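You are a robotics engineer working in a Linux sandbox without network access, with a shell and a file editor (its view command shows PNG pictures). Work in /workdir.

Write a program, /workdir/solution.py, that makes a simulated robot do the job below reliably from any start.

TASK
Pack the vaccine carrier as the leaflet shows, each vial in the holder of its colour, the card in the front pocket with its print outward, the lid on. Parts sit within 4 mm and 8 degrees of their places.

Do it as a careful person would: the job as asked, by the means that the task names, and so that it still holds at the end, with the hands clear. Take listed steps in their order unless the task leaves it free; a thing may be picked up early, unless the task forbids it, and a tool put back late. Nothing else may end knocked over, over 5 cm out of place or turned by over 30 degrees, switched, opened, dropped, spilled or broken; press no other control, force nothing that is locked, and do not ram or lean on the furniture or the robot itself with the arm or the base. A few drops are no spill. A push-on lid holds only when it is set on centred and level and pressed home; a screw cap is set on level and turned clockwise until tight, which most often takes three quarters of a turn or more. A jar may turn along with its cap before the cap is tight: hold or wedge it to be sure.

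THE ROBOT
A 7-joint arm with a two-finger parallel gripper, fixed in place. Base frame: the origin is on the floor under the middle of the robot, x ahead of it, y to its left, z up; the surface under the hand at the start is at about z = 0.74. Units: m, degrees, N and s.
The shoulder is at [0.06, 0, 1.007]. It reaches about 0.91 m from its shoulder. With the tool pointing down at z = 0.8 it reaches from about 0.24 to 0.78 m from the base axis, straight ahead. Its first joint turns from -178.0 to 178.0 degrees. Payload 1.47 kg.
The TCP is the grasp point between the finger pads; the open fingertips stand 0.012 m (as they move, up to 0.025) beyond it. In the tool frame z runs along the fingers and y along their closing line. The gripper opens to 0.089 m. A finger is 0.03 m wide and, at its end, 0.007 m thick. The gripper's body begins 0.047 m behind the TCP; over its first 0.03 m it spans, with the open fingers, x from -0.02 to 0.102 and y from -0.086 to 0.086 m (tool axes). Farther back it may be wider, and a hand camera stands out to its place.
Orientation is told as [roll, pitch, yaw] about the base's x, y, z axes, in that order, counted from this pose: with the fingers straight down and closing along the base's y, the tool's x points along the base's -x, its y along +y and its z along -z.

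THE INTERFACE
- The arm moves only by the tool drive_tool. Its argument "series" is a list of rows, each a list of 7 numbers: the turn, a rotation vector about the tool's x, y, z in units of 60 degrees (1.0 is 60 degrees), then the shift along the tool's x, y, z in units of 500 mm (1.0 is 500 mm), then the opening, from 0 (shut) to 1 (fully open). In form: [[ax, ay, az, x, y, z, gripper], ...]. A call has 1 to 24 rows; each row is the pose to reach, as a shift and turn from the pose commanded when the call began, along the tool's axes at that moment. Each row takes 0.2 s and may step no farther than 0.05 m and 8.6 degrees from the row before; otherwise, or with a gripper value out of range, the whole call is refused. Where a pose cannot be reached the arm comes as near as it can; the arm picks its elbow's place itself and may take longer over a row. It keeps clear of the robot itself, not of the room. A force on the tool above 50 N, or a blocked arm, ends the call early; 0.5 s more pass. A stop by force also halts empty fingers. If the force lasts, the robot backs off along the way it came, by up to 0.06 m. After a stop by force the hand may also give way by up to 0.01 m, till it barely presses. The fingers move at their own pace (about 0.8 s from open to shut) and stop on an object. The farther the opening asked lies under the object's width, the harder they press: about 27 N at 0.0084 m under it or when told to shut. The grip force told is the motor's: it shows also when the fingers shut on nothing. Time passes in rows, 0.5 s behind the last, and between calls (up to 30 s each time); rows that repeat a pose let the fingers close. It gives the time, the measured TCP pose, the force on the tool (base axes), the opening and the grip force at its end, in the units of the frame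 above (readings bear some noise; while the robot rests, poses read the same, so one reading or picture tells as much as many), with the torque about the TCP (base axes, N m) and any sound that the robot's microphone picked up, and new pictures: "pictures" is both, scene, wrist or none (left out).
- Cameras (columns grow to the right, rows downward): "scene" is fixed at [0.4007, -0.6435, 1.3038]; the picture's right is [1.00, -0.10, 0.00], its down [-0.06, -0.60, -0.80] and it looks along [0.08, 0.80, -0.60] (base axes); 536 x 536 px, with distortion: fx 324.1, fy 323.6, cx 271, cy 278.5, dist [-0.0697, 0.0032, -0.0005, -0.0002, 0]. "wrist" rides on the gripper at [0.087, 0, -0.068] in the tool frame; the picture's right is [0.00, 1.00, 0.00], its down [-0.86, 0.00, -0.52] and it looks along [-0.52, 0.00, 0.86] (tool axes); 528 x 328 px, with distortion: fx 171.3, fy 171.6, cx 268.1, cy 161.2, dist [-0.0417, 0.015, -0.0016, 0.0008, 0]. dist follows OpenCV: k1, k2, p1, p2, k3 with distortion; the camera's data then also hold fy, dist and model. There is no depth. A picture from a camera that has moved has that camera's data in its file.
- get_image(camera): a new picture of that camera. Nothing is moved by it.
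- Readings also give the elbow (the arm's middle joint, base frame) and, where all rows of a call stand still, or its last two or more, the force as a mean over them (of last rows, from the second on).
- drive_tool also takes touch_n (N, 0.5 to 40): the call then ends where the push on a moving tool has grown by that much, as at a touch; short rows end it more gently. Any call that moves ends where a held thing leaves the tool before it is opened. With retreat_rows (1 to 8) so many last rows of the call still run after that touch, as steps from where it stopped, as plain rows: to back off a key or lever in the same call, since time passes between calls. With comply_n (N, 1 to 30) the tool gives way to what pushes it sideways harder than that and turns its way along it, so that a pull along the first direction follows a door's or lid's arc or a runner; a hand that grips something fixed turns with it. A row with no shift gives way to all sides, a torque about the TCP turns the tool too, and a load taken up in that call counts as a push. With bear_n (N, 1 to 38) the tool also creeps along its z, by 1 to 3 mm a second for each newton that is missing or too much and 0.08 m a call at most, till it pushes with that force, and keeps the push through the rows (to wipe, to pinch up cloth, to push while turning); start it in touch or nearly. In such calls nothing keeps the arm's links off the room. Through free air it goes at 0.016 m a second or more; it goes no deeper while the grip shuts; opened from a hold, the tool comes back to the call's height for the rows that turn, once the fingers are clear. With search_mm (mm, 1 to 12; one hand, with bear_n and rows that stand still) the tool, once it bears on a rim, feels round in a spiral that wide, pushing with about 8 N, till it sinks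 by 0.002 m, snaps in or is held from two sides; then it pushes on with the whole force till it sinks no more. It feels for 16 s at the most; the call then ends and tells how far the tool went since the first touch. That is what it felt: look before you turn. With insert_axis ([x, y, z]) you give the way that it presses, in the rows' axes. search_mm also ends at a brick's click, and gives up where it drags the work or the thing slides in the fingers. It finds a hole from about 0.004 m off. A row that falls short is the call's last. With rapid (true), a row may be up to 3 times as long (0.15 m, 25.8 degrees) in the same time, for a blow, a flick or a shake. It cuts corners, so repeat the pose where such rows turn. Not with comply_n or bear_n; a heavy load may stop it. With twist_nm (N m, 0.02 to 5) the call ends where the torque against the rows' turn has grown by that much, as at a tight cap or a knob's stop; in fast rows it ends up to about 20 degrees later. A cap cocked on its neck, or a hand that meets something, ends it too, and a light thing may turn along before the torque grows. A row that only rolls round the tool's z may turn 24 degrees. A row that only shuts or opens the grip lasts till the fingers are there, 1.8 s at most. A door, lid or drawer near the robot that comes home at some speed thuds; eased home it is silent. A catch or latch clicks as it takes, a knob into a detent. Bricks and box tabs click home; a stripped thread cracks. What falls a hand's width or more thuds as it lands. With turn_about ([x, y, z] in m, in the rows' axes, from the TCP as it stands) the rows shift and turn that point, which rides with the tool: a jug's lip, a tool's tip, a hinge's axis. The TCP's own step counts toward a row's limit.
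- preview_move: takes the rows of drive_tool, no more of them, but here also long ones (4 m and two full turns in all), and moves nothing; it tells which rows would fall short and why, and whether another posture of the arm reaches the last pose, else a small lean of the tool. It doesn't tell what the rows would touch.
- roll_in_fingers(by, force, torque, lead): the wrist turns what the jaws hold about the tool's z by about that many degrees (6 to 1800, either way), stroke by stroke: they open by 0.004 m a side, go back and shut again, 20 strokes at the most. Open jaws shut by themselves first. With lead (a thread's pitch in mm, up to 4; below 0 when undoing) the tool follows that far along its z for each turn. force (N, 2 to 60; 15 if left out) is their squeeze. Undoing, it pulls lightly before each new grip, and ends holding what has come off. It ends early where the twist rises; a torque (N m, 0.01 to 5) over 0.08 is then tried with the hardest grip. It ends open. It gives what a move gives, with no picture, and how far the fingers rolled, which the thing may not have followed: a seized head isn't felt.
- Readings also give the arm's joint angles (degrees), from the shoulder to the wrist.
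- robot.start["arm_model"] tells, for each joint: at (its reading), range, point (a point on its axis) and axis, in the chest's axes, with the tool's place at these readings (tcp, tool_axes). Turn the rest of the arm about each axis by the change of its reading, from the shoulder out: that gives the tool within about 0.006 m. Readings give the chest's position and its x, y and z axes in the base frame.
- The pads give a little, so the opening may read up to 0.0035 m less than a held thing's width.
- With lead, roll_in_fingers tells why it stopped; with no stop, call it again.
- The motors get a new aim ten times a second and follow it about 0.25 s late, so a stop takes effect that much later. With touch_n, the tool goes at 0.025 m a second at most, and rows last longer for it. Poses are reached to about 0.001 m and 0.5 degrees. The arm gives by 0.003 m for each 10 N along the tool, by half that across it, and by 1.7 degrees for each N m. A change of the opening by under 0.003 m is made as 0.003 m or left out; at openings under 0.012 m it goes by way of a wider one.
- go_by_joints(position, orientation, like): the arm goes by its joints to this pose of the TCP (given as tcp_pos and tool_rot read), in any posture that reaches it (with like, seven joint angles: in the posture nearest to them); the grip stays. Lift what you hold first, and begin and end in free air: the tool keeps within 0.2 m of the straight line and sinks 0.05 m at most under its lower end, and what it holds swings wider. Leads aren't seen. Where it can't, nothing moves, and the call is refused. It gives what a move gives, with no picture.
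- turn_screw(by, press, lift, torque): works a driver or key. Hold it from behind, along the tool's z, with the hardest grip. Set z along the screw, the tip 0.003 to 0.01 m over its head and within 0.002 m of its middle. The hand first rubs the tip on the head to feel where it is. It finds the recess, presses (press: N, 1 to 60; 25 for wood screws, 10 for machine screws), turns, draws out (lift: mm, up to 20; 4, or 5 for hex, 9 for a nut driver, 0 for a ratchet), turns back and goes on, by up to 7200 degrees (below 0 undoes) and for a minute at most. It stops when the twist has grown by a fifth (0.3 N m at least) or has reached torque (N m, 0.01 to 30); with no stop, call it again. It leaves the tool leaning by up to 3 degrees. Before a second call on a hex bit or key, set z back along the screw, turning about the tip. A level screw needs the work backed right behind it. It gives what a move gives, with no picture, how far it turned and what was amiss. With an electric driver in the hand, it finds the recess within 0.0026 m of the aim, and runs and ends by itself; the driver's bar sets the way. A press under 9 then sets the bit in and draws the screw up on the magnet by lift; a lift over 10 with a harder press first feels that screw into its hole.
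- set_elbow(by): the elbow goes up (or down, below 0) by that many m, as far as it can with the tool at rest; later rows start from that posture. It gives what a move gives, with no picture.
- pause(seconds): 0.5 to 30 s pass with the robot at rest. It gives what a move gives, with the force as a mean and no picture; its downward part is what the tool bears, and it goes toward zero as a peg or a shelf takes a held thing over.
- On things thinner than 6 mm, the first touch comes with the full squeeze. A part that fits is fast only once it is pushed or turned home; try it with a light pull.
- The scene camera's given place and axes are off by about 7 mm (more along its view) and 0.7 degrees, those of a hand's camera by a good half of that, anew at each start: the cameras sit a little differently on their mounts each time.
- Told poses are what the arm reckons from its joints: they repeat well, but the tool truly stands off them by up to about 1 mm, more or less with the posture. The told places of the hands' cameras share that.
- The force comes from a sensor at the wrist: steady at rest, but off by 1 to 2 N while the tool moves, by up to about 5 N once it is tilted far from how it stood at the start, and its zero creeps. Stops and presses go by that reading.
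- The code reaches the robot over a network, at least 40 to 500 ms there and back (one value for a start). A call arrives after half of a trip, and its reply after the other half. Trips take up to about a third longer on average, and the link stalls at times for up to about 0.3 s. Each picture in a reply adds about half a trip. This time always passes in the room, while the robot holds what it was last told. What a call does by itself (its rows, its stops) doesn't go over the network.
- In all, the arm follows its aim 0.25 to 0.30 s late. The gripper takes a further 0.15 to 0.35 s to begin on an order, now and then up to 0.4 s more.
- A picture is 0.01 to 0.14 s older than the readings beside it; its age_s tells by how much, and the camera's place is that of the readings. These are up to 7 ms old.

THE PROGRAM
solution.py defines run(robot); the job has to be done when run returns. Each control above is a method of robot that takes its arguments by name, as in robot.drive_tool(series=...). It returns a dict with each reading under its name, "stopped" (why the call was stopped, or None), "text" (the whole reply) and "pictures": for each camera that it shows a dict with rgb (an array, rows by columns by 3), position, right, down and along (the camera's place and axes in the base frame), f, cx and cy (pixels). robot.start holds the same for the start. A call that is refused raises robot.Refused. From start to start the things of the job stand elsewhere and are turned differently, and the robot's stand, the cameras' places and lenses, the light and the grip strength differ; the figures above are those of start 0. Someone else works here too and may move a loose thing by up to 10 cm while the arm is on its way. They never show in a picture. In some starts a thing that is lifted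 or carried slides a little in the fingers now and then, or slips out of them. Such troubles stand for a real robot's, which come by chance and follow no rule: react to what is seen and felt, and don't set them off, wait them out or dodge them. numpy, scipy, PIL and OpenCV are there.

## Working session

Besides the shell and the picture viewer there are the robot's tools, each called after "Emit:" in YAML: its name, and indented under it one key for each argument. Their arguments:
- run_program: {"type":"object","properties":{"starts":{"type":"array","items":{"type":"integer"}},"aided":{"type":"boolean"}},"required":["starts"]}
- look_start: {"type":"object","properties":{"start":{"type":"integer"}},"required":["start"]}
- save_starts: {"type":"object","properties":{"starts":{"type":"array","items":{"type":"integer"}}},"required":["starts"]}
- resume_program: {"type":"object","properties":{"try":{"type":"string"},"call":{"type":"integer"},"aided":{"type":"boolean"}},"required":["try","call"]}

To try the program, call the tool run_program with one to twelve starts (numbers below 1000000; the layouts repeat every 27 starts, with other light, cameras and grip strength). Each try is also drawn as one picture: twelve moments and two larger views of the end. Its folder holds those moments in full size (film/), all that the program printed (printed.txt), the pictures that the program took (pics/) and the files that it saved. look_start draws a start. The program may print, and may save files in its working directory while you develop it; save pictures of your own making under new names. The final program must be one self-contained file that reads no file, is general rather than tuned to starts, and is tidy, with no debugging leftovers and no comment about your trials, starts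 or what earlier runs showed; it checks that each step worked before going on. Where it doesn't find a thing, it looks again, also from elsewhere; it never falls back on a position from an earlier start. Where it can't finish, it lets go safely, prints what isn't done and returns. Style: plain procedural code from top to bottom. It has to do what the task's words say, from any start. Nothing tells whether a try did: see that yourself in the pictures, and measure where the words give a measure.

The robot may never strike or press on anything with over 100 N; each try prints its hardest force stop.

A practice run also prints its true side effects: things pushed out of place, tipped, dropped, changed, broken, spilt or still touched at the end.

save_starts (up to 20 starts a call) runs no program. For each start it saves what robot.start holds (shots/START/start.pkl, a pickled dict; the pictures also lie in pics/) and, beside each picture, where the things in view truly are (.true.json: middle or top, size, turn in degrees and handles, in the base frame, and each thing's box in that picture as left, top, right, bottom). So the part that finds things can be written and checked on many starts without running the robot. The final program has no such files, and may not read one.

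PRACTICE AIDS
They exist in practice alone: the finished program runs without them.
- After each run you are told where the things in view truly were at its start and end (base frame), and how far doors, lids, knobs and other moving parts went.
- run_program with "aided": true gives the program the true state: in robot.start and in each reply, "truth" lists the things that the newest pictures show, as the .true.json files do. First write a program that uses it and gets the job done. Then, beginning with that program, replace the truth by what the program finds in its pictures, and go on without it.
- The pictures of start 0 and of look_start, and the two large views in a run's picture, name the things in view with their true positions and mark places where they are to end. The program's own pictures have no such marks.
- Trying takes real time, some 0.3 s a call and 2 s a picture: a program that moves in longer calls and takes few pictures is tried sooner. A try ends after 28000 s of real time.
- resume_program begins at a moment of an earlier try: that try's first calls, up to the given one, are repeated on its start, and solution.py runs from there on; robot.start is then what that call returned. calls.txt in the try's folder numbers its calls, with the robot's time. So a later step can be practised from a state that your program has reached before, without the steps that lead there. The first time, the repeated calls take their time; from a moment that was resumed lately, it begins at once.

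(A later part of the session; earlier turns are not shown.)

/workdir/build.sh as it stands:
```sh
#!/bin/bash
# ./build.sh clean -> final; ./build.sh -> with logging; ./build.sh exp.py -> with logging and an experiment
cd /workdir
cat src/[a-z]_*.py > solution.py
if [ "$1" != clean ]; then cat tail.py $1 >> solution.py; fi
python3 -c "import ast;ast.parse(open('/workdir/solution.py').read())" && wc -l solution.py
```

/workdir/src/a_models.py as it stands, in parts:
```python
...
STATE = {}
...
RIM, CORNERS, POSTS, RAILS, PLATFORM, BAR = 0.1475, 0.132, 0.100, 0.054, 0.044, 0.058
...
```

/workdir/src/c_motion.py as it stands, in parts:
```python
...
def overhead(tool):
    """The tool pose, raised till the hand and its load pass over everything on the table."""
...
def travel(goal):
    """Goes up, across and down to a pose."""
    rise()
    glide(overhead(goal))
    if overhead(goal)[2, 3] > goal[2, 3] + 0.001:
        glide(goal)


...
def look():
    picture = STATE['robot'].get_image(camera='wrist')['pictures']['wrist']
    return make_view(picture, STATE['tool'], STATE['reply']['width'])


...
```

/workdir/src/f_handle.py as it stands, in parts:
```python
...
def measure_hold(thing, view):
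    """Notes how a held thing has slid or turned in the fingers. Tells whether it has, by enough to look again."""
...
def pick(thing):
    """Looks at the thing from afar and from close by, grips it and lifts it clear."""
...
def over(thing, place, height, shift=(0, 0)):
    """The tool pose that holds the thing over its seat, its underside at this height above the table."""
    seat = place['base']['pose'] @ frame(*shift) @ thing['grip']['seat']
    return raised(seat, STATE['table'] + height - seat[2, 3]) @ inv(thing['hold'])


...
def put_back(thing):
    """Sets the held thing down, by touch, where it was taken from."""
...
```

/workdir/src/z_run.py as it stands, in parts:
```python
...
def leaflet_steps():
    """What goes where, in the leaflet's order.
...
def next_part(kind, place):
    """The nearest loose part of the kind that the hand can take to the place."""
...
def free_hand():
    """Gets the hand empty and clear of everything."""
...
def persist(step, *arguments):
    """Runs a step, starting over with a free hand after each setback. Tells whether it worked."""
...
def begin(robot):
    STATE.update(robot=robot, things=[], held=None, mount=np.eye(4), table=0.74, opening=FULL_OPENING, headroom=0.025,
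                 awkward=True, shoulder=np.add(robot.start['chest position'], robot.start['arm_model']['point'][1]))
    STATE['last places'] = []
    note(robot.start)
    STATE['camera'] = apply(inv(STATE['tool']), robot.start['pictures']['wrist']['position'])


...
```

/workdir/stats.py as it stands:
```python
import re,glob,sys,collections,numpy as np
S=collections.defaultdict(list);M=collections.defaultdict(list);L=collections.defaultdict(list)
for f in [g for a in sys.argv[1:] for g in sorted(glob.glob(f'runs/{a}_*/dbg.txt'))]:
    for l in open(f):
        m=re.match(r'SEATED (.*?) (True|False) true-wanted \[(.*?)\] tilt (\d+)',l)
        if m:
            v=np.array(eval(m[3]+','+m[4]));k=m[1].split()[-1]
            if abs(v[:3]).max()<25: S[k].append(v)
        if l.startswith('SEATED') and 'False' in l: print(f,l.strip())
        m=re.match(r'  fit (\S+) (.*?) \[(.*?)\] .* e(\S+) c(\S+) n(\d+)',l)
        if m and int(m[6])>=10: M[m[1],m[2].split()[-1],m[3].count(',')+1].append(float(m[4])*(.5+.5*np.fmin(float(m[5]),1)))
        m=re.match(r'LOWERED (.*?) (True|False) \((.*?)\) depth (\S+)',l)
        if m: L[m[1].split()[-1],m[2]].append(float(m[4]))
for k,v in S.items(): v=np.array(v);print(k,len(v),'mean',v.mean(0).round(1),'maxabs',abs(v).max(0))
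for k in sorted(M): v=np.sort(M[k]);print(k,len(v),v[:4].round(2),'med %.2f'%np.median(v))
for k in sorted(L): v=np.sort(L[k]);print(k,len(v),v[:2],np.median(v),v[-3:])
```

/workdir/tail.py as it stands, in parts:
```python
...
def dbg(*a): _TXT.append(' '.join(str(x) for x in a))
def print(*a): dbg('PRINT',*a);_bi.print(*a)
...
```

```bash
cd /workdir; python3 stats.py 028 | cut -c1-200; for s in 134 33; do echo == $s; grep -B7 "Setback: the cover slipped" runs/028_start$s/dbg.txt | cut -c1-190; done
```

```text
holder 18 mean [0.2 0.1 1.  0. ] maxabs [1.4 1.8 1.8 0. ]
vial 72 mean [ 0.1 -0.2  0.1  0. ] maxabs [2.1 2.9 0.8 0. ]
thermometer 9 mean [0.4 0.2 0.8 0. ] maxabs [1.3 0.8 1.4 0. ]
pack 37 mean [ 0.4 -0.1 -0.2  0. ] maxabs [2.  2.  0.5 0. ]
cover 5 mean [ 0.2 -0.2  0.4  0. ] maxabs [1.1 0.7 0.9 0. ]
card 5 mean [ 0.7  0.1 -0.1  1.2] maxabs [2.  0.7 0.6 2. ]
lid 10 mean [-0.3  0.2 -0.1  0. ] maxabs [1.4 1.4 0.6 0. ]
('find_carrier', 'carrier', 6) 18 [0.91 0.91 0.91 0.91] med 0.93
('fit_held', 'cover', 1) 10 [0.48 0.54 0.69 0.73] med 0.77
('fit_held', 'holder', 1) 22 [0.84 0.88 0.91 0.91] med 0.95
('fit_held', 'lid', 1) 11 [0.75 0.77 0.78 0.79] med 0.82
('fit_held', 'thermometer', 1) 10 [0.33 0.42 0.46 0.48] med 0.64
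('pick', 'card', 1) 9 [0.78 0.82 0.84 0.86] med 0.86
('pick', 'cover', 1) 16 [0.12 0.22 0.59 0.63] med 0.80
('pick', 'holder', 1) 20 [0.88 0.89 0.92 0.92] med 0.96
('pick', 'lid', 1) 9 [0.93 0.94 0.97 0.97] med 0.99
('pick', 'pack', 1) 38 [0.64 0.66 0.67 0.67] med 0.83
('pick', 'thermometer', 1) 9 [0.66 0.67 0.77 0.82] med 0.94
('pick', 'vial', 1) 72 [0.4  0.43 0.49 0.51] med 0.85
('refit', 'card', 1) 9 [0.72 0.81 0.84 0.86] med 0.89
('refit', 'card', 2) 9 [0.81 0.85 0.85 0.86] med 0.86
('refit', 'cover', 1) 16 [0.89 0.91 0.93 0.93] med 0.96
('refit', 'cover', 2) 14 [0.73 0.79 0.79 0.79] med 0.85
('refit', 'holder', 1) 105 [0.76 0.76 0.76 0.77] med 1.00
('refit', 'holder', 2) 20 [0.89 0.94 0.94 0.94] med 0.97
('refit', 'lid', 1) 9 [0.97 1.   1.   1.  ] med 1.00
('refit', 'lid', 2) 9 [0.95 0.96 0.97 0.98] med 0.98
('refit', 'pack', 1) 38 [0.6  0.68 0.69 0.7 ] med 0.84
('refit', 'pack', 2) 38 [0.63 0.67 0.67 0.69] med 0.81
('refit', 'thermometer', 1) 9 [0.83 0.98 1.   1.  ] med 1.00
('refit', 'thermometer', 2) 9 [0.77 0.8  0.88 0.9 ] med 0.91
('refit', 'vial', 1) 72 [0.68 0.68 0.7  0.72] med 0.83
('refit', 'vial', 2) 72 [0.59 0.59 0.6  0.62] med 0.85
('seated', 'card', 1) 9 [0.86 0.92 0.94 0.97] med 0.97
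('seated', 'cover', 1) 9 [0.87 0.91 0.91 0.94] med 0.97
('seated', 'holder', 1) 18 [0.97 0.97 0.97 0.97] med 1.00
('seated', 'lid', 1) 18 [0.9  0.93 0.95 0.95] med 0.98
('seated', 'pack', 1) 37 [0.74 0.74 0.83 0.83] med 0.91
('seated', 'pack', 2) 2 [0.68 0.78] med 0.73
('seated', 'thermometer', 1) 9 [0.9  0.96 0.97 1.  ] med 1.00
('seated', 'vial', 1) 72 [0.58 0.63 0.69 0.69] med 0.85
('track_carrier', 'carrier', 1) 327 [0.8  0.8  0.81 0.81] med 1.00
('card', 'True') 9 [1.7 2.2] 2.9 [3.8 5.5 5.7]
('cover', 'True') 9 [14.6 14.8] 15.0 [15.3 15.4 15.4]
('holder', 'False') 2 [10.3 10.5] 10.4 [10.3 10.5]
('holder', 'True') 18 [0.8 1.2] 1.55 [2.1 2.1 2.1]
('lid', 'True') 9 [-0.7 -0.7] -0.3 [-0.1 -0.  -0. ]
('pack', 'False') 1 [88.1] 88.1 [88.1]
('pack', 'True') 35 [-1.3 -1.2] -0.1 [4.5 5.  8.4]
('thermometer', 'True') 9 [-0.5 -0.5] 0.5 [1.  2.6 3.1]
('vial', 'True') 72 [-1.2 -1.2] 0.1 [2.1 3.  5.1]
== 134
LOOK 95 pick call 441 [0.704, -0.2, 0.817, 181.4, 10.0, -0.1] q [-48, 51, 42, 82, -37, 51, 0]
  fit pick cover [95] (0.7072 -0.2005 0.7446 y1.3 t0.0) e0.80 c1.00 n70 d [0.3, 0.1, 1.3] [0.0, 0.0, -0.2]
  fit refit cover [94, 95] (0.7072 -0.2006 0.7445 y1.4 t0.0) e0.84 c1.00 n150 d [0.3, 0.0, 1.2] [0.0, 0.0, -0.1]
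  drive 443 {'touch_n': 4} t 818.2 stop  err 0.0003 [0.7038, -0.2009, 0.7836] F [0.3, 0.9, -0.1] w 0.0728 
  drive 445 {} t 821.1 stop stopped in row 2: the held thing left the tool; the commande err 0.1647 [0.7047, -0.201, 0.7885] F [-0.7, 1.1, 1.7] w 0.058 
  foam w 0.058 gf 11.6
  drive 446 {} t 824.4 stop  err 0.0682 [0.7037, -0.2008, 0.885] F [0.2, 0.9, -0.2] w 0.0517 [-48.1, 45.8, 43.5, 79.0, -31.5, 57.7, -3.0]
PRINT Setback: the cover slipped out of the fingers.
--
LOOK 100 pick call 462 [0.702, -0.202, 0.818, 181.7, 10.0, -0.1] q [-48, 51, 41, 82, -35, 50, -1]
  fit pick cover [100] (0.7070 -0.2016 0.7453 y1.7 t0.0) e0.93 c1.00 n70 d [0.5, -0.1, 2.2] [0.0, 0.0, -0.0]
  fit refit cover [99, 100] (0.7069 -0.2015 0.7452 y1.6 t0.0) e0.93 c1.00 n150 d [0.5, -0.1, 2.0] [0.0, 0.0, -0.1]
  drive 464 {'touch_n': 4} t 855.9 stop  err 0.0005 [0.703, -0.2014, 0.784] F [0.3, 0.7, -0.2] w 0.0736 
  drive 466 {} t 858.7 stop stopped in row 2: the held thing left the tool; the commande err 0.1655 [0.7032, -0.2014, 0.7881] F [0.3, 0.8, -0.4] w 0.0564 
  foam w 0.0564 gf 11.8
  drive 467 {} t 861.6 stop  err 0.1011 [0.7025, -0.202, 0.8525] F [0.0, 0.8, -0.2] w 0.0517 [-47.1, 47.2, 40.9, 81.5, -32.7, 53.3, -2.4]
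PRINT Setback: the cover slipped out of the fingers.
--
LOOK 105 pick call 483 [0.703, -0.203, 0.818, 181.4, 10.0, 0.0] q [-47, 50, 40, 82, -34, 50, -2]
  fit pick cover [105] (0.7075 -0.2036 0.7449 y1.4 t0.0) e0.86 c1.00 n70 d [0.4, -0.1, 1.3] [0.0, 0.0, -0.1]
  fit refit cover [104, 105] (0.7072 -0.2036 0.7446 y1.4 t0.0) e0.93 c1.00 n150 d [0.1, -0.1, 1.0] [0.0, 0.0, -0.1]
  drive 485 {'touch_n': 4} t 893.8 stop  err 0.0010 [0.7038, -0.2046, 0.7841] F [0.1, 0.8, 0.1] w 0.0736 
  drive 487 {} t 896.9 stop stopped in row 1: the held thing left the tool; the commande err 0.1668 [0.7032, -0.204, 0.7863] F [0.3, 0.5, -0.2] w 0.054 
  foam w 0.054 gf 5.0
  drive 488 {} t 900.1 stop  err 0.0763 [0.7028, -0.2041, 0.8768] F [0.2, 0.6, -0.3] w 0.0519 [-46.9, 45.3, 40.7, 79.9, -29.6, 55.8, -4.4]
PRINT Setback: the cover slipped out of the fingers.
== 33
  fit pick cover [79] (0.6209 -0.1450 0.7454 y179.5 t0.0) e0.83 c1.00 n70 d [-1.2, 0.5, 1.9] [0.0, 0.0, -0.6]
  fit refit cover [78, 79] (0.6198 -0.1447 0.7439 y180.0 t0.0) e0.85 c1.00 n150 d [-0.1, 0.1, 0.4] [0.0, 0.0, -0.1]
  drive 398 {'touch_n': 4} t 776.5 stop  err 0.0004 [0.6163, -0.1449, 0.7827] F [0.1, -0.2, 0.5] w 0.0732 
  drive 399 {} t 779.2 stop stopped in row 3: the held thing left the tool; the commande err 0.0011 [0.6166, -0.1455, 0.7836] F [-0.2, -0.6, 1.6] w 0.0571 
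  drive 400 {} t 781.1 stop stopped in row 3: the held thing left the tool; the commande err 0.0007 [0.6161, -0.1453, 0.784] F [0.1, 0.2, 0.5] w 0.058 
  drive 401 {} t 782.8 stop stopped in row 3: the held thing left the tool; the commande err 0.0001 [0.616, -0.1453, 0.7841] F [0.0, -0.1, 0.3] w 0.0552 
  drive 402 {} t 785.7 stop  err 0.1101 [0.6163, -0.1455, 0.843] F [0.0, 0.0, 0.5] w 0.0516 [-58.4, 31.7, 47.4, 110.7, -31.5, 40.9, 5.8]
PRINT Setback: the cover slipped out of the fingers.
--
LOOK 84 pick call 418 [0.618, -0.145, 0.818, 179.6, 9.9, 0.0] q [-58, 36, 47, 111, -36, 39, 9]
  fit pick cover [84] (0.6214 -0.1456 0.7446 y-0.6 t0.0) e0.77 c1.00 n70 d [-0.0, -0.0, 1.4] [0.0, 0.0, -0.1]
  fit refit cover [83, 84] (0.6214 -0.1456 0.7447 y-0.5 t0.0) e0.88 c1.00 n150 d [0.0, -0.0, 1.5] [0.0, 0.0, -0.1]
  drive 420 {'touch_n': 4} t 818.9 stop  err 0.0004 [0.618, -0.1456, 0.7842] F [0.1, 0.0, 0.6] w 0.0736 
  drive 422 {} t 822.1 stop stopped in row 1: the held thing left the tool; the commande err 0.1655 [0.6185, -0.146, 0.7871] F [0.2, -0.2, 0.4] w 0.0556 
  foam w 0.0556 gf 10.0
  drive 423 {} t 824.9 stop  err 0.1078 [0.6177, -0.1459, 0.8448] F [0.3, -0.2, 0.5] w 0.0516 [-59.2, 32.4, 48.5, 110.0, -32.1, 41.6, 6.6]
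PRINT Setback: the cover slipped out of the fingers.
```

```bash
cd /workdir; grep -B12 -A8 "met something" runs/028_start134/dbg.txt | cut -c1-190; echo; grep -B9 -A14 "not between" runs/028_start39/dbg.txt | cut -c1-190; echo;  grep -B4 -A8 "holder slipped" runs/028_start41/dbg.txt | cut -c1-190
```

```text
LOWERED pack True (0, 0) depth -0.8 [0.6, 0.8, -2.1] (-0.0852 0.0002 0.0192 y-0.2 t0.1)
LOOK 65 seated call 318 [0.642, 0.1, 0.938, 180.1, 0.2, 0.1] q [-25, 32, 45, 88, -24, 70, 24]
  fit track_carrier carrier [65] (0.7244 0.0994 0.7404 y0.4 t0.0) e1.00 c0.71 n60 d [-0.3, -0.3, -0.1] [0.0, 0.0, 0.0]
  fit seated pack [65] (0.6387 0.0991 0.7597 y0.1 t0.3) e0.88 c1.00 n41 d [-0.2, 0.4, -0.6] [0.3, 0.1, -0.4]
SEATED pack True true-wanted [0.1, 0.3, -0.4] tilt 0
PLAN pack effort 9.9 [0.616, -0.139, 0.861, 194.98, 30.0, 0.0] [0.72, 0.032, 0.877, 105.435, 30.0, -0.0]
LOOK 66 pick/watch call 320 [0.54, -0.161, 0.966, 195.5, 29.9, 0.4] q [-59, -7, 35, 132, 40, 36, -68]
  fit refit pack [66] (0.6340 -0.1349 0.7432 y-0.1 t0.0) e0.87 c1.00 n52 d [0.2, -0.4, -0.7] [0.0, 0.0, -0.1]
LOOK 67 pick call 324 [0.616, -0.141, 0.895, 194.5, 30.0, -0.2] q [-56, 15, 41, 125, 19, 19, -50]
  fit pick pack [67] (0.6340 -0.1344 0.7430 y0.0 t0.0) e0.76 c1.00 n50 d [-0.0, 0.5, -0.3] [0.0, 0.0, 0.1]
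  fit refit pack [66, 67] (0.6345 -0.1346 0.7421 y-0.2 t0.0) e0.74 c1.00 n102 d [0.4, 0.4, -1.2] [0.0, 0.0, -0.0]
  drive 326 {'touch_n': 4} t 594.0 stop stopped in row 10: the force on the tool changed by as much  err 0.0020 [0.617, -0.1393, 0.8606] F [0.5, 0.9, 0.0] w 0.0351 
PRINT Setback: the pack cannot be reached: the fingers met something.
LOOK 68 next_part/survey/views_from/watch call 329 [0.556, -0.117, 0.946, 167.0, 20.0, 0.0] q [-53, -4, 39, 131, 5, 32, -4]
LOOK 69 next_part/survey/views_from/watch call 331 [0.511, -0.084, 0.957, 93.3, 9.9, -0.1] q [-54, -4, 47, 123, -8, 58, 83]
LOOK 70 next_part/survey/views_from/watch call 334 [0.615, -0.181, 0.957, 246.9, 10.2, -0.2] q [-62, 31, 52, 90, -15, 69, -76]
  search pack [68, 69, 70] (0.6345 -0.1350 0.7427 y179.6 t0.0) e0.83 c1.00 n149
PLAN pack effort 9.9 [0.617, -0.14, 0.859, 194.618, 30.0, 0.0] [0.72, 0.032, 0.877, 105.435, 30.0, -0.0]
LOOK 71 pick/watch call 336 [0.54, -0.16, 0.964, 194.7, 30.0, 0.4] q [-85, -12, 59, 132, 48, 39, -72]
  fit refit pack [71] (0.6343 -0.1349 0.7430 y179.9 t0.0) e0.88 c1.00 n52 d [0.2, -0.1, 0.3] [0.0, 0.0, 0.3]
LOOK 72 pick call 340 [0.617, -0.14, 0.895, 194.9, 30.0, -0.3] q [-69, 20, 54, 126, 5, 18, -40]

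  fit refit orange holder [13] (0.6901 0.0960 0.7843 y-3.2 t0.0) e0.99 c1.00 n76 d [-0.1, -0.2, 0.0] [0.0, 0.0, -0.4]
SEATED orange holder True true-wanted [-0.3, -0.2, 0.7] tilt 0
PLAN green holder effort 6.2 [0.545, 0.498, 0.783, 270.44, 5.0, 0.0] [0.62, 0.097, 0.823, 266.952, 4.993, -3.011]
LOOK 14 pick/watch call 49 [0.545, 0.459, 0.914, 270.5, 5.0, -0.3] q [18, 47, 40, 68, -26, 71, -35]
  fit refit green holder [14] (0.5451 0.4998 0.7428 y0.4 t0.0) e0.99 c1.00 n80 d [0.5, -0.5, -0.9] [0.0, 0.0, -0.1]
LOOK 15 pick call 54 [0.545, 0.497, 0.816, 270.2, 5.1, 0.0] q [24, 58, 38, 64, -31, 64, -32]
  fit pick green holder [15] (0.5453 0.4997 0.7440 y0.3 t0.0) e0.95 c1.00 n76 d [0.2, -0.2, 1.2] [0.0, 0.0, -0.0]
  fit refit green holder [14, 15] (0.5452 0.4998 0.7441 y0.3 t0.0) e0.97 c1.00 n156 d [0.2, -0.0, 1.3] [0.0, 0.0, -0.0]
  drive 56 {'touch_n': 4} t 120.0 stop  err 0.0011 [0.5444, 0.4972, 0.7828] F [0.0, 0.0, 0.1] w 0.0475 
PRINT Setback: the green holder is not between the fingers as it should be.
LOOK 16 next_part/survey/views_from/watch call 61 [0.489, 0.442, 0.947, 225.9, 20.2, 0.2] q [10, 20, 39, 107, -20, 39, 13]
LOOK 17 next_part/survey/views_from/watch call 63 [0.377, 0.514, 0.958, 163.7, 9.8, 0.0] q [40, 27, 28, 86, -24, 70, 90]
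LOOK 18 next_part/survey/views_from/watch call 65 [0.574, 0.459, 0.957, 305.8, 9.8, 0.1] q [21, 58, 47, 42, -29, 88, -75]
  search green holder [16, 17, 18] (0.5402 0.4085 0.7442 y0.7 t0.0) e1.00 c1.00 n156
PLAN green holder effort 9.4 [0.54, 0.404, 0.784, 270.699, 10.0, 0.0] [0.62, 0.095, 0.824, 266.686, 9.986, -3.046]
LOOK 19 pick/watch call 68 [0.541, 0.354, 0.909, 270.7, 10.0, -0.3] q [-8, 34, 51, 97, -21, 56, -43]
  fit refit green holder [19] (0.5402 0.4083 0.7434 y0.7 t0.0) e0.99 c1.00 n80 d [-0.0, -0.2, -0.8] [0.0, 0.0, 0.0]
LOOK 20 pick call 73 [0.54, 0.404, 0.819, 270.9, 10.0, 0.3] q [2, 45, 44, 93, -30, 48, -36]
  fit pick green holder [20] (0.5405 0.4080 0.7438 y0.7 t0.0) e0.99 c1.00 n76 d [0.3, -0.3, 0.4] [0.0, 0.0, 0.0]
  fit refit green holder [19, 20] (0.5404 0.4082 0.7441 y0.7 t0.0) e0.99 c1.00 n156 d [0.2, -0.1, 0.7] [0.0, 0.0, -0.0]
  drive 75 {'touch_n': 4} t 156.1 stop  err 0.0005 [0.5409, 0.404, 0.7842] F [0.1, -0.3, 0.2] w 0.0475 
PICKED green holder 0.0335 27.9 [0.2, -0.2, -0.3]
LOOK 21 put/line_up call 80 [0.62, 0.095, 0.943, 266.5, 9.9, -3.0] q [-35, 30, 51, 94, -13, 67, -70]
  TRUTH green holder green vial holder tool-frame diff [-0.6, -0.0, 0.4] tilt 3 w 0.0335

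  fit pick green holder [16] (0.4874 0.4995 0.7434 y-2.2 t0.0) e0.88 c1.00 n76 d [0.0, 0.2, 1.2] [0.0, 0.0, -0.0]
  fit refit green holder [15, 16] (0.4874 0.4995 0.7435 y-2.2 t0.0) e0.95 c1.00 n156 d [0.0, 0.2, 1.3] [0.0, 0.0, -0.0]
  drive 65 {'touch_n': 4} t 129.0 stop  err 0.0008 [0.488, 0.4975, 0.7822] F [0.2, -0.2, 0.0] w 0.0476 
  drive 67 {} t 132.2 stop stopped in row 5: the held thing left the tool; the commande err 0.1190 [0.4879, 0.4974, 0.8327] F [0.0, 0.0, -0.1] w 0.0216 
PRINT Setback: the green holder slipped out of the fingers.
LOOK 17 next_part/survey/views_from/watch call 70 [0.436, 0.438, 0.947, 229.5, 19.7, 0.0] q [20, 11, 31, 116, -9, 35, 6]
LOOK 18 next_part/survey/views_from/watch call 72 [0.318, 0.509, 0.957, 168.1, 10.0, -0.2] q [44, 20, 26, 96, -20, 66, 89]
LOOK 19 next_part/survey/views_from/watch call 74 [0.521, 0.461, 0.958, 309.5, 9.9, 0.1] q [16, 45, 45, 66, -21, 78, -75]
  search green holder [17, 18, 19] (0.4834 0.5022 0.7426 y177.5 t0.0) e1.00 c1.00 n228
PLAN green holder effort 8.1 [0.483, 0.498, 0.783, 267.522, 10.0, 0.0] [0.575, 0.096, 0.824, 269.691, 9.986, -3.046]
LOOK 20 pick/watch call 77 [0.481, 0.448, 0.908, 267.6, 10.2, -0.1] q [13, 31, 39, 95, -15, 53, -33]
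  fit refit green holder [20] (0.4835 0.5021 0.7417 y177.4 t0.0) e1.00 c1.00 n80 d [-0.1, 0.1, -0.9] [0.0, 0.0, -0.1]
LOOK 21 pick call 82 [0.483, 0.498, 0.817, 267.0, 9.7, -0.2] q [22, 45, 34, 87, -23, 48, -26]
```

```bash
cd /workdir; cat > exp8.py <<'EOF'


def experiment(robot):
    global FOAM_SQUEEZE
    begin(robot);persist(find_carrier);persist(survey)
    kind,place=leaflet_steps()[-3];pl=dict(place,base=STATE['carrier'])
    class R:
        def __getattr__(s,n): return getattr(robot,n)
        def drive_tool(s,**k):
            r=robot.drive_tool(**k)
            if r['stopped'] and 'left' in r['stopped']: dbg('LEFT',r['width'],r['gripper_force'],r['tcp_pos'][2])
            return r
    STATE['robot']=R()
    for k in range(15):
        FOAM_SQUEEZE=(.87,.82,.75)[k%3]
        try:
            free_hand();dbg('TRY',FOAM_SQUEEZE);t=next_part(kind,pl);pick(t)
            travel(over(t,pl,RIM+.014));travel(overhead(t['origin']@inv(t['hold'])));measure_hold(t,look());dbg('BACK');put_back(t)
        except RuntimeError as e: print('failed',FOAM_SQUEEZE,e)
EOF
./build.sh exp8.py
```

```text
1318 solution.py
```

Emit:
run_program:
  starts: [134,33]
  aided: true

```text
start 134: the program ran to its end; ended at 734 s after 363 calls; force stops 0; side effects: none; picture: runs/029_start134/film.png
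truly, at the start (base frame, m): vaccine carrier middle [0.721, 0.1, 0.814], turned -90.0 degrees; coolant pack middle [0.572, -0.135, 0.799], turned -90.0 degrees; coolant pack middle [0.634, -0.135, 0.799], turned -90.0 degrees; coolant pack middle [0.696, -0.135, 0.799], turned -90.0 degrees; coolant pack middle [0.758, -0.135, 0.799], turned -90.0 degrees; green vial holder middle [0.589, 0.523, 0.758], turned -94.0 degrees; green-capped vial middle [0.538, 0.578, 0.767], turned -124.0 degrees; green-capped vial middle [0.531, 0.467, 0.767], turned -99.0 degrees; green-capped vial middle [0.528, 0.431, 0.767], turned -74.0 degrees; green-capped vial middle [0.523, 0.357, 0.767], turned -49.0 degrees; orange vial holder middle [0.579, 0.367, 0.758], turned -94.0 degrees; orange-capped vial middle [0.535, 0.541, 0.767], turned -124.0 degrees; orange-capped vial middle [0.533, 0.504, 0.767], turned -99.0 degrees; orange-capped vial middle [0.526, 0.394, 0.767], turned -74.0 degrees; orange-capped vial middle [0.521, 0.32, 0.767], turned -49.0 degrees; carrier thermometer middle [0.5, -0.266, 0.765], turned -41.0 degrees
truly, at the end (base frame, m): vaccine carrier middle [0.721, 0.1, 0.814], turned -90.0 degrees; coolant pack middle [0.572, -0.135, 0.799], turned -90.0 degrees; coolant pack middle [0.634, -0.135, 0.799], turned -90.0 degrees; coolant pack middle [0.696, -0.135, 0.799], turned -90.0 degrees; coolant pack middle [0.758, -0.135, 0.799], turned -90.0 degrees; green vial holder middle [0.589, 0.523, 0.758], turned -94.0 degrees; green-capped vial middle [0.538, 0.578, 0.767], turned -124.0 degrees; green-capped vial middle [0.531, 0.467, 0.767], turned -99.0 degrees; green-capped vial middle [0.528, 0.431, 0.767], turned -74.0 degrees; green-capped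 vial middle [0.523, 0.357, 0.767], turned -49.0 degrees; orange vial holder middle [0.579, 0.367, 0.758], turned -94.0 degrees; orange-capped vial middle [0.535, 0.541, 0.767], turned -124.0 degrees; orange-capped vial middle [0.533, 0.504, 0.767], turned -99.0 degrees; orange-capped vial middle [0.526, 0.394, 0.767], turned -74.0 degrees; orange-capped vial middle [0.521, 0.32, 0.767], turned -49.0 degrees; carrier thermometer middle [0.5, -0.266, 0.765], turned -41.0 degrees
failed 0.82 the cover slipped out of the fingers
failed 0.75 the cover slipped out of the fingers
failed 0.75 the cover is not where it was
failed 0.82 the cover slipped out of the fingers
failed 0.75 the cover slipped out of the fingers
END cpu 11 time 734.2 calls 359 pics 62

start 33: the program ran to its end; ended at 730 s after 363 calls; force stops 0; side effects: none; picture: runs/029_start33/film.png
truly, at the start (base frame, m): vaccine carrier middle [0.607, 0.241, 0.814], turned -91.0 degrees; coolant pack middle [0.472, 0.015, 0.799], turned -90.0 degrees; coolant pack middle [0.534, 0.015, 0.799], turned -90.0 degrees; coolant pack middle [0.596, 0.015, 0.799], turned -90.0 degrees; coolant pack middle [0.658, 0.015, 0.799], turned -90.0 degrees; green vial holder middle [0.482, 0.638, 0.758], turned -90.0 degrees; green-capped vial middle [0.427, 0.69, 0.767], turned -120.0 degrees; green-capped vial middle [0.427, 0.579, 0.767], turned -95.0 degrees; green-capped vial middle [0.427, 0.542, 0.767], turned -70.0 degrees; green-capped vial middle [0.427, 0.468, 0.767], turned -45.0 degrees; orange vial holder middle [0.482, 0.482, 0.758], turned -90.0 degrees; orange-capped vial middle [0.427, 0.653, 0.767], turned -120.0 degrees; orange-capped vial middle [0.427, 0.616,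 0.767], turned -95.0 degrees; orange-capped vial middle [0.427, 0.505, 0.767], turned -70.0 degrees; orange-capped vial middle [0.427, 0.431, 0.767], turned -45.0 degrees; carrier thermometer middle [0.524, -0.107, 0.769], turned 77.0 degrees
truly, at the end (base frame, m): vaccine carrier middle [0.607, 0.241, 0.814], turned -91.0 degrees; coolant pack middle [0.472, 0.015, 0.799], turned -90.0 degrees; coolant pack middle [0.534, 0.015, 0.799], turned -90.0 degrees; coolant pack middle [0.596, 0.015, 0.799], turned -90.0 degrees; coolant pack middle [0.658, 0.015, 0.799], turned -90.0 degrees; green vial holder middle [0.482, 0.638, 0.758], turned -90.0 degrees; green-capped vial middle [0.427, 0.69, 0.767], turned -120.0 degrees; green-capped vial middle [0.427, 0.579, 0.767], turned -95.0 degrees; green-capped vial middle [0.427, 0.542, 0.767], turned -70.0 degrees; green-capped vial middle [0.427, 0.468, 0.767], turned -45.0 degrees; orange vial holder middle [0.482, 0.482, 0.758], turned -90.0 degrees; orange-capped vial middle [0.427, 0.653, 0.767], turned -120.0 degrees; orange-capped vial middle [0.427, 0.616, 0.767], turned -95.0 degrees; orange-capped vial middle [0.427, 0.505, 0.767], turned -70.0 degrees; orange-capped vial middle [0.427, 0.431, 0.767], turned -45.0 degrees; carrier thermometer middle [0.524, -0.107, 0.769], turned 77.0 degrees
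failed 0.87 the cover slipped out of the fingers
failed 0.82 the cover slipped out of the fingers
failed 0.82 the cover slipped out of the fingers
failed 0.87 the cover slipped out of the fingers
failed 0.87 the cover slipped out of the fingers
failed 0.75 the cover slipped out of the fingers
failed 0.87 the cover slipped out of the fingers
failed 0.82 the cover slipped out of the fingers
failed 0.75 the cover slipped out of the fingers
END cpu 12 time 729.7 calls 354 pics 70
```

```bash
cd /workdir; for s in 134 33; do echo == $s; grep -E "TRY|PRINT|LEFT|PICKED|BACK" runs/029_start$s/dbg.txt | sed 's/PRINT failed.*the cover//; s/PICKED cover/PICKED/; s/\[.*\]//' | tr '\n' '|' | sed 's/TRY/\nTRY/g'; echo; done
```

```text
== 134

TRY 0.87|LEFT 0.0584 6.4 0.7924|PICKED 0.0517 1.2 |BACK|
TRY 0.82|LEFT 0.0519 9.2 0.8058|LEFT 0.0489 0.1 0.898| slipped out of the fingers|
TRY 0.75|LEFT 0.0444 0.0 0.8875| slipped out of the fingers|
TRY 0.87|PICKED 0.0519 2.2 |BACK|
TRY 0.82|LEFT 0.0532 14.2 0.7824|PICKED 0.0491 3.2 |BACK|
TRY 0.75| is not where it was|
TRY 0.87|PICKED 0.0519 1.9 |BACK|
TRY 0.82|PICKED 0.0496 2.1 |BACK|
TRY 0.75|PICKED 0.0461 4.4 |BACK|
TRY 0.87|LEFT 0.0588 7.1 0.7873|PICKED 0.0517 1.7 |BACK|
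TRY 0.82|LEFT 0.0573 1.0 0.8081| slipped out of the fingers|
TRY 0.75|PICKED 0.0456 4.8 |BACK|
TRY 0.87|PICKED 0.0517 1.9 |BACK|
TRY 0.82|PICKED 0.0496 2.5 |BACK|
TRY 0.75|LEFT 0.0448 0.0 0.8158| slipped out of the fingers|
== 33

TRY 0.87|LEFT 0.0588 2.5 0.7838|LEFT 0.0544 6.7 0.784|LEFT 0.0576 11.1 0.7834|LEFT 0.052 0.1 0.8646| slipped out of the fingers|
TRY 0.82|LEFT 0.0484 0.0 0.8592| slipped out of the fingers|
TRY 0.75|PICKED 0.0456 4.0 |BACK|
TRY 0.87|LEFT 0.0607 1.3 0.7826|LEFT 0.0536 12.8 0.786|PICKED 0.0499 2.7 |BACK|
TRY 0.82|LEFT 0.058 4.9 0.7835|LEFT 0.0488 0.0 0.8676| slipped out of the fingers|
TRY 0.75|PICKED 0.046 4.2 |BACK|
TRY 0.87|LEFT 0.0544 12.4 0.7948|LEFT 0.0516 0.0 0.8372| slipped out of the fingers|
TRY 0.82|PICKED 0.0496 3.0 |BACK|
TRY 0.75|PICKED 0.0456 4.5 |BACK|
TRY 0.87|LEFT 0.0607 1.3 0.7832|LEFT 0.052 0.1 0.8615| slipped out of the fingers|
TRY 0.82|LEFT 0.0569 10.4 0.7845|LEFT 0.058 0.0 0.7854|PICKED 0.0488 2.8 |BACK|
TRY 0.75|LEFT 0.0439 0.1 0.8249| slipped out of the fingers|
TRY 0.87|LEFT 0.058 10.4 0.7896|LEFT 0.0552 7.5 0.7898|LEFT 0.0616 0.1 0.7899|LEFT 0.0583 1.8 0.8924| slipped out of the fingers|
TRY 0.82|LEFT 0.0532 12.5 0.799|LEFT 0.0492 0.0 0.9084| slipped out of the fingers|
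TRY 0.75|LEFT 0.0444 0.0 0.8174| slipped out of the fingers|
```

```bash
cd /workdir; cat exp3.py exp4.py | cut -c1-220; for d in runs/019_* runs/020_start9; do echo == $d; grep -vE "LOOK|fit |search|PLAN|UNWIND|TRUTH" $d/dbg.txt | cut -c1-150 | head -40; done; for d in runs/028_* runs/024_*; do echo $d $(grep "PICKED pack" $d/dbg.txt | awk '{print $3,$4}' | head -2) :: $(grep "PICKED cover" $d/dbg.txt| awk '{print $3,$4}') left $(grep -c "left the tool" $d/dbg.txt); done
```

```text
def named(kind): return next(t for t in STATE['things'] if t['kind']==kind)
def experiment(robot):
    begin(robot);free_hand();find_carrier();survey();t=named('cover')
    def rep(tag,axis):
        r=STATE['reply'];s='%s w %.4f gf %.1f stop %s'%(tag,r['width'],r['gripper_force'],bool(r['stopped']))
        drive([STATE['tool']]*5);r=STATE['reply'];s+=' | later w %.4f gf %.1f stop %s'%(r['width'],r['gripper_force'],bool(r['stopped']))
        v=look();best=[]
        for k in np.arange(.6,1.03,.02):
            q=np.eye(4);q[axis,axis]=k;f=_fit0('cover',t['pose']@q,[v],boxes_of(others(t)),(.002,.002,.0003,0,0,1));best.append((round(merit(f),2),round(k,2)))
        dbg('GRIP',s,'scale',[(float(a),float(b)) for a,b in sorted(best)[-2:]])
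    for axis,h,w,seq in (1,180,.060,(.057,.054,.051,.054,.057,.060,.074,.0555,.074)),(0,90,.018,(.017,.014,.017,.020,.032,.016,.032)):
        g=grasp(w,(0,0,.0187),h,10);set_opening(w+.014)
        travel(raised(t['pose']@g['tool'],.035));refit(t,[look()]);glide(t['pose']@g['tool'],.003)
        for o in seq: set_opening(o);rep('%.4f'%o,axis)
        rise()
def named(kind): return next(t for t in STATE['things'] if t['kind']==kind)
def experiment(robot):
    global FOAM_SQUEEZE
    begin(robot);persist(find_carrier);persist(survey)
    kind,place=leaflet_steps()[-3];pl=dict(place,base=STATE['carrier'])
    for k in range(8):
        FOAM_SQUEEZE=(.06,.075)[k%2]
        try:
            free_hand();dbg('TRY',FOAM_SQUEEZE);t=next_part(kind,pl);pick(t);fit_held(t,look());line_up(t,pl);lower(t,pl,(0,0));put_back(t)
            glide(raised(STATE['tool'],.03));t2=dict(t,pose=STATE['tool']@t['hold']);dbg('empty',merit(fit_held(t2,look())))
        except RuntimeError as e: print('failed',FOAM_SQUEEZE,e)
    FOAM_SQUEEZE=.06
    print(persist(pack,kind,place))
== runs/019_start10
TRY 0.06
  drive 32 {'touch_n': 4} t 76.2 stop  err 0.0010 [0.6669, -0.1945, 0.7838] F [0.0, -0.1, 0.1] w 0.0729 
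  drive 33 {} t 79.3 stop stopped in row 3: the held thing left the tool; the commande err 0.0008 [0.6669, -0.1951, 0.7832] F [0.0, -0.1, -0.1] w 0.05
  foam w 0.0559 gf 1.0
PICKED cover 0.0559 1.0 [0.1, -0.1, -0.2]
  foam w 0.0559 gf 1.1
  foam w 0.0559 gf 1.0
  foam w 0.0559 gf 0.7
  foam w 0.0559 gf 1.5
  foam w 0.0559 gf 0.8
  drive 41 {'touch_n': 3.5} t 96.2 stop  err 0.0008 [0.6443, 0.1886, 0.8862] F [0.2, -0.1, 0.1] w 0.0559 
  foam w 0.0559 gf 0.8
  drive 42 {'touch_n': 3.5} t 98.7 stop  err 0.0002 [0.6442, 0.1889, 0.8792] F [0.1, -0.1, 0.2] w 0.0559 
  foam w 0.0559 gf 1.0
LOWERED cover True (0, 0) depth 0.4 [0.1, -0.1, 0.2] (-0.0000 -0.0003 0.1004 y-0.2 t0.1)
SEATED cover True 
PRINT ok 0.06
TRY 0.018
  drive 54 {'touch_n': 4} t 117.9 stop  err 0.0004 [0.648, 0.1843, 0.8835] F [0.3, -0.1, 0.2] w 0.032 
  drive 55 {} t 120.5 stop stopped in row 3: the held thing left the tool; the commande err 0.0001 [0.648, 0.1844, 0.8836] F [0.2, -0.2, 0.2] w 0.0205
PRINT failed 0.018 the cover slipped out of the fingers
TRY 0.06
SEATED cover False 
PRINT failed 0.06 no cover is to be seen
TRY 0.018
PRINT failed 0.018 no cover is to be seen
END cpu 18 time 276.2 calls 120 pics 43
== runs/019_start4
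TRY 0.06
  drive 32 {'touch_n': 4} t 75.0 stop  err 0.0007 [0.5664, -0.2443, 0.7834] F [-0.2, -0.1, -0.1] w 0.0729 
  foam w 0.0557 gf 1.2
PICKED cover 0.0557 1.2 [0.1, -0.4, -0.4]
  foam w 0.0557 gf 1.7
  foam w 0.0557 gf 1.3
  foam w 0.0557 gf 1.1
  foam w 0.0557 gf 0.6
  foam w 0.0557 gf 1.3
  drive 41 {'touch_n': 3.5} t 93.2 stop  err 0.0001 [0.5716, 0.1481, 0.8878] F [-0.4, -0.7, -0.4] w 0.0557 
  foam w 0.0557 gf 0.9
  drive 42 {'touch_n': 3.5} t 95.8 stop  err 0.0003 [0.572, 0.1483, 0.8802] F [0.0, -0.6, 0.3] w 0.0557 
  foam w 0.0557 gf 1.2
LOWERED cover True (0, 0) depth 0.4 [0.0, -0.6, 0.3] (0.0004 0.0003 0.1004 y-0.2 t0.3)
SEATED cover True 
PRINT ok 0.06
TRY 0.018
  drive 54 {'touch_n': 4} t 114.4 stop  err 0.0006 [0.5759, 0.1437, 0.8831] F [-0.7, 0.0, -0.4] w 0.0313 
  foam w 0.0168 gf 1.1
PICKED cover 0.0168 1.1 [-0.2, 0.0, -0.6]
  foam w 0.0168 gf 0.7
  foam w 0.0168 gf 0.7
  foam w 0.0168 gf 1.0
  foam w 0.0168 gf 1.1
  foam w 0.0168 gf 1.3
  drive 63 {'touch_n': 3.5} t 128.8 stop  err 0.0004 [0.5748, 0.1431, 0.8909] F [-0.7, -0.1, -0.3] w 0.0168 
  foam w 0.0168 gf 0.9
  drive 64 {'touch_n': 3.5} t 131.5 stop  err 0.0003 [0.575, 0.1432, 0.8833] F [-0.4, -0.2, -0.1] w 0.0168 
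  foam w 0.0168 gf 1.0
LOWERED cover True (0, 0) depth 0.3 [-0.4, -0.2, -0.1] (-0.0002 0.0000 0.1003 y-0.2 t0.1)
SEATED cover True true-wanted [1.1, 0.0, 0.4] tilt 0
PRINT ok 0.018
TRY 0.06
  drive 76 {'touch_n': 4} t 150.2 stop  err 0.0004 [0.5714, 0.148, 0.8796] F [0.0, -0.1, 0.0] w 0.0729 
  foam w 0.0557 gf 1.9
PICKED cover 0.0557 1.9 [-0.1, -0.3, -0.4]
  foam w 0.0557 gf 1.1
  foam w 0.0557 gf 1.2
  foam w 0.0557 gf 1.1
  foam w 0.0557 gf 1.6
== runs/019_start6
TRY 0.06
  drive 32 {'touch_n': 4} t 80.7 stop  err 0.0006 [0.6171, -0.1462, 0.7833] F [0.0, 0.4, 0.1] w 0.073 
  drive 33 {} t 83.8 stop stopped in row 3: the held thing left the tool; the commande err 0.0001 [0.617, -0.1462, 0.7834] F [-0.3, 0.2, 0.1] w 0.0585
  foam w 0.0547 gf 1.2
PICKED cover 0.0547 1.2 [-0.3, 0.6, -0.5]
  foam w 0.0547 gf 0.8
  foam w 0.0547 gf 1.9
  foam w 0.0547 gf 1.2
  foam w 0.0547 gf 1.1
  foam w 0.0547 gf 1.1
  foam w 0.0547 gf 1.8
  foam w 0.0547 gf 1.3
  foam w 0.0547 gf 1.5
  drive 45 {'touch_n': 3.5} t 106.6 stop  err 0.0002 [0.6073, 0.2402, 0.8893] F [0.0, 0.3, -0.4] w 0.0547 
  foam w 0.0547 gf 0.7
  drive 46 {'touch_n': 3.5} t 109.4 stop  err 0.0005 [0.6072, 0.2404, 0.8821] F [-0.1, 0.3, -0.2] w 0.0547 
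  foam w 0.0547 gf 1.0
LOWERED cover True (0, 0) depth 1.0 [-0.1, 0.3, -0.2] (-0.0001 0.0000 0.1010 y-0.1 t0.2)
SEATED cover True 
PRINT ok 0.06
TRY 0.018
  drive 58 {'touch_n': 4} t 130.7 stop  err 0.0007 [0.6104, 0.2361, 0.883] F [-0.1, 0.5, -0.1] w 0.0315 
PRINT failed 0.018 the cover slipped out of the fingers
TRY 0.06
SEATED cover True 
SEATED cover True 
PRINT ok 0.06
TRY 0.018
  drive 70 {'touch_n': 4} t 151.0 stop  err 0.0006 [0.6095, 0.2353, 0.8836] F [-0.2, 0.0, -0.2] w 0.0312 
  foam w 0.0167 gf 0.8
PICKED cover 0.0167 0.8 [-0.2, -0.1, -0.4]
  foam w 0.0167 gf 1.2
  foam w 0.0167 gf 1.2
  foam w 0.0167 gf 1.1
  foam w 0.0167 gf 1.2
  foam w 0.0167 gf 0.7
  drive 79 {'touch_n': 3.5} t 167.2 stop  err 0.0009 [0.6115, 0.2371, 0.8921] F [0.2, 0.2, -0.3] w 0.0167 
  foam w 0.0167 gf 1.6
  drive 80 {'touch_n': 3.5} t 170.2 stop  err 0.0006 [0.6104, 0.237, 0.8843] F [0.2, 0.2, -0.6] w 0.0167 
  foam w 0.0167 gf 0.9
== runs/019_start9
TRY 0.06
  drive 32 {'touch_n': 4} t 75.2 stop  err 0.0006 [0.7146, -0.3452, 0.7841] F [0.4, 0.4, -0.2] w 0.0728 
  drive 33 {} t 78.0 stop stopped in row 3: the held thing left the tool; the commande err 0.0005 [0.7144, -0.3451, 0.7836] F [0.0, 0.7, 0.4] w 0.0592
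  foam w 0.0552 gf 1.4
PICKED cover 0.0552 1.4 [0.4, 0.5, -0.8]
  foam w 0.0552 gf 1.5
  foam w 0.0552 gf 1.3
  foam w 0.0552 gf 1.4
  foam w 0.0552 gf 1.8
  foam w 0.0552 gf 0.8
  drive 41 {'touch_n': 3.5} t 94.7 stop  err 0.0011 [0.6764, 0.0486, 0.8885] F [0.8, 0.4, -0.5] w 0.0552 
  foam w 0.0552 gf 1.2
  drive 42 {'touch_n': 3.5} t 97.6 stop  err 0.0008 [0.6761, 0.0492, 0.8804] F [1.1, 0.3, 0.9] w 0.0552 
  foam w 0.0552 gf 1.4
LOWERED cover True (0, 0) depth 0.8 [1.1, 0.3, 0.9] (0.0001 0.0008 0.1008 y0.0 t0.4)
SEATED cover True 
PRINT ok 0.06
TRY 0.018
  drive 54 {'touch_n': 4} t 116.6 stop  err 0.0004 [0.6817, 0.0454, 0.8838] F [-0.2, 0.0, -0.3] w 0.032 
  foam w 0.0168 gf 1.1
PICKED cover 0.0168 1.1 [-0.1, 0.2, -0.8]
  foam w 0.0168 gf 1.0
  foam w 0.0168 gf 0.8
  foam w 0.0168 gf 1.3
  foam w 0.0168 gf 1.2
  foam w 0.0168 gf 1.1
  drive 63 {'touch_n': 3.5} t 131.2 stop  err 0.0009 [0.6814, 0.0447, 0.8909] F [-0.2, 0.2, -0.5] w 0.0168 
  foam w 0.0168 gf 1.1
  drive 64 {'touch_n': 3.5} t 133.7 stop  err 0.0008 [0.6816, 0.045, 0.8848] F [-0.1, 0.3, -0.4] w 0.0168 
  foam w 0.0168 gf 0.6
LOWERED cover True (0, 0) depth 1.1 [-0.1, 0.3, -0.4] (0.0005 0.0001 0.1011 y0.1 t0.0)
SEATED cover True 
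PRINT ok 0.018
TRY 0.06
  drive 76 {'touch_n': 4} t 153.1 stop  err 0.0004 [0.6769, 0.0488, 0.8799] F [0.4, 0.5, -0.6] w 0.0736 
  drive 77 {} t 155.5 stop stopped in row 3: the held thing left the tool; the commande err 0.0006 [0.6766, 0.0488, 0.8794] F [0.4, 0.6, -0.5] w 0.064
PRINT failed 0.06 the cover is not between the fingers as it should be
TRY 0.018
SEATED cover True 
SEATED cover True 
== runs/020_start9
TRY 0.06
  drive 32 {'touch_n': 4} t 76.0 stop  err 0.0007 [0.7146, -0.3449, 0.7845] F [0.6, 0.2, -0.4] w 0.0728 
  foam w 0.0555 gf 1.5
PICKED cover 0.0555 1.5 [0.5, 0.4, -0.9]
  foam w 0.0555 gf 1.5
  foam w 0.0555 gf 1.6
  foam w 0.0555 gf 1.4
  foam w 0.0555 gf 1.0
  foam w 0.0555 gf 1.0
  drive 42 {'touch_n': 3.5} t 95.8 stop  err 0.0004 [0.6758, 0.0486, 0.8894] F [0.6, 0.2, -0.7] w 0.0555 
  foam w 0.0555 gf 0.9
  drive 43 {'touch_n': 3.5} t 98.4 stop  err 0.0005 [0.6764, 0.0485, 0.8816] F [0.3, 0.4, -0.6] w 0.0555 
  foam w 0.0555 gf 1.4
LOWERED cover True (0, 0) depth 0.5 [0.3, 0.4, -0.6] (0.0006 -0.0002 0.1005 y-0.0 t0.4)
  foam w 0.0555 gf 1.0
  foam w 0.0555 gf 1.0
  drive 46 {'touch_n': 4} t 109.7 stop  err 0.0005 [0.7146, -0.3451, 0.8662] F [0.4, 0.1, -0.9] w 0.0555 
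  foam w 0.0555 gf 0.6
  drive 47 {'touch_n': 4} t 114.3 stop  err 0.0009 [0.7148, -0.3455, 0.7945] F [0.5, 0.1, -1.0] w 0.0555 
  foam w 0.0555 gf 1.1
  drive 48 {'touch_n': 3} t 118.2 stop stopped in row 16: the force on the tool changed by as much  err 0.0056 [0.7142, -0.3458, 0.7829] F [0.6, 0.3, 
  foam w 0.0564 gf 3.5
empty 0.40625
TRY 0.075
  drive 63 {'touch_n': 4} t 140.6 stop  err 0.0004 [0.7145, -0.3464, 0.7845] F [0.4, 0.4, -0.9] w 0.0728 
  drive 64 {} t 143.0 stop stopped in row 3: the held thing left the tool; the commande err 0.0004 [0.7142, -0.3463, 0.7842] F [0.6, 0.3, -0.6] w 0.05
  drive 65 {} t 144.7 stop stopped in row 3: the held thing left the tool; the commande err 0.0003 [0.714, -0.3463, 0.784] F [0.5, 0.5, -0.3] w 0.0572
  drive 66 {} t 146.1 stop stopped in row 3: the held thing left the tool; the commande err 0.0002 [0.7139, -0.3465, 0.7839] F [0.6, 0.4, -0.7] w 0.05
  foam w 0.0555 gf 0.9
PICKED cover 0.0555 0.9 [0.5, 0.6, -1.0]
  foam w 0.0555 gf 1.6
  foam w 0.0555 gf 1.1
  foam w 0.0555 gf 0.6
  foam w 0.0555 gf 1.0
  foam w 0.0555 gf 1.1
  drive 75 {'touch_n': 3.5} t 163.2 stop  err 0.0004 [0.6751, 0.0481, 0.8876] F [0.4, 0.5, -0.9] w 0.0555 
  foam w 0.0555 gf 1.1
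  drive 76 {'touch_n': 3.5} t 165.9 stop  err 0.0006 [0.6755, 0.0486, 0.8808] F [0.5, 0.4, -0.7] w 0.0555 
  foam w 0.0555 gf 1.2
LOWERED cover True (0, 0) depth 1.0 [0.5, 0.4, -0.7] (0.0001 0.0004 0.1010 y0.4 t0.3)
runs/028_start134 0.0228 27.8 0.022 28.5 :: 0.0528 1.6 left 8
runs/028_start30 0.0228 24.1 0.0228 23.9 :: 0.0524 2.5 left 0
runs/028_start31 0.0228 28.4 0.0228 28.1 :: 0.0528 1.7 left 0
runs/028_start32 0.0226 27.7 0.0226 28.5 :: 0.0526 2.2 left 0
runs/028_start33 0.0228 28.0 0.0228 27.9 :: 0.0499 2.4 left 5
runs/028_start35 0.0229 28.3 0.0229 28.2 :: 0.0515 3.0 left 0
runs/028_start39 0.0227 27.8 0.0227 28.1 :: 0.0529 2.7 left 0
runs/028_start41 0.0229 27.9 0.0229 27.6 :: 0.0515 1.0 left 1
runs/028_start44 0.0228 27.7 0.0228 27.5 :: 0.0528 1.4 left 0
runs/024_start108 0.0228 27.5 0.0228 28.5 :: 0.0556 1.6 left 1
runs/024_start109 0.0228 27.7 0.0228 27.9 :: 0.0555 0.8 left 0
runs/024_start110 0.0228 27.7 0.0228 27.7 :: 0.0564 0.8 left 0
runs/024_start115 0.0227 28.3 0.0227 28.3 :: 0.056 0.7 left 0
runs/024_start119 0.0228 27.6 0.0228 27.7 :: 0.0557 1.1 left 1
runs/024_start134 0.0228 28.3 :: left 0
runs/024_start20 0.0227 27.5 0.0227 27.6 :: 0.0556 0.9 left 0
runs/024_start23 0.0228 27.4 0.0228 28.0 :: 0.0556 1.7 left 1
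```

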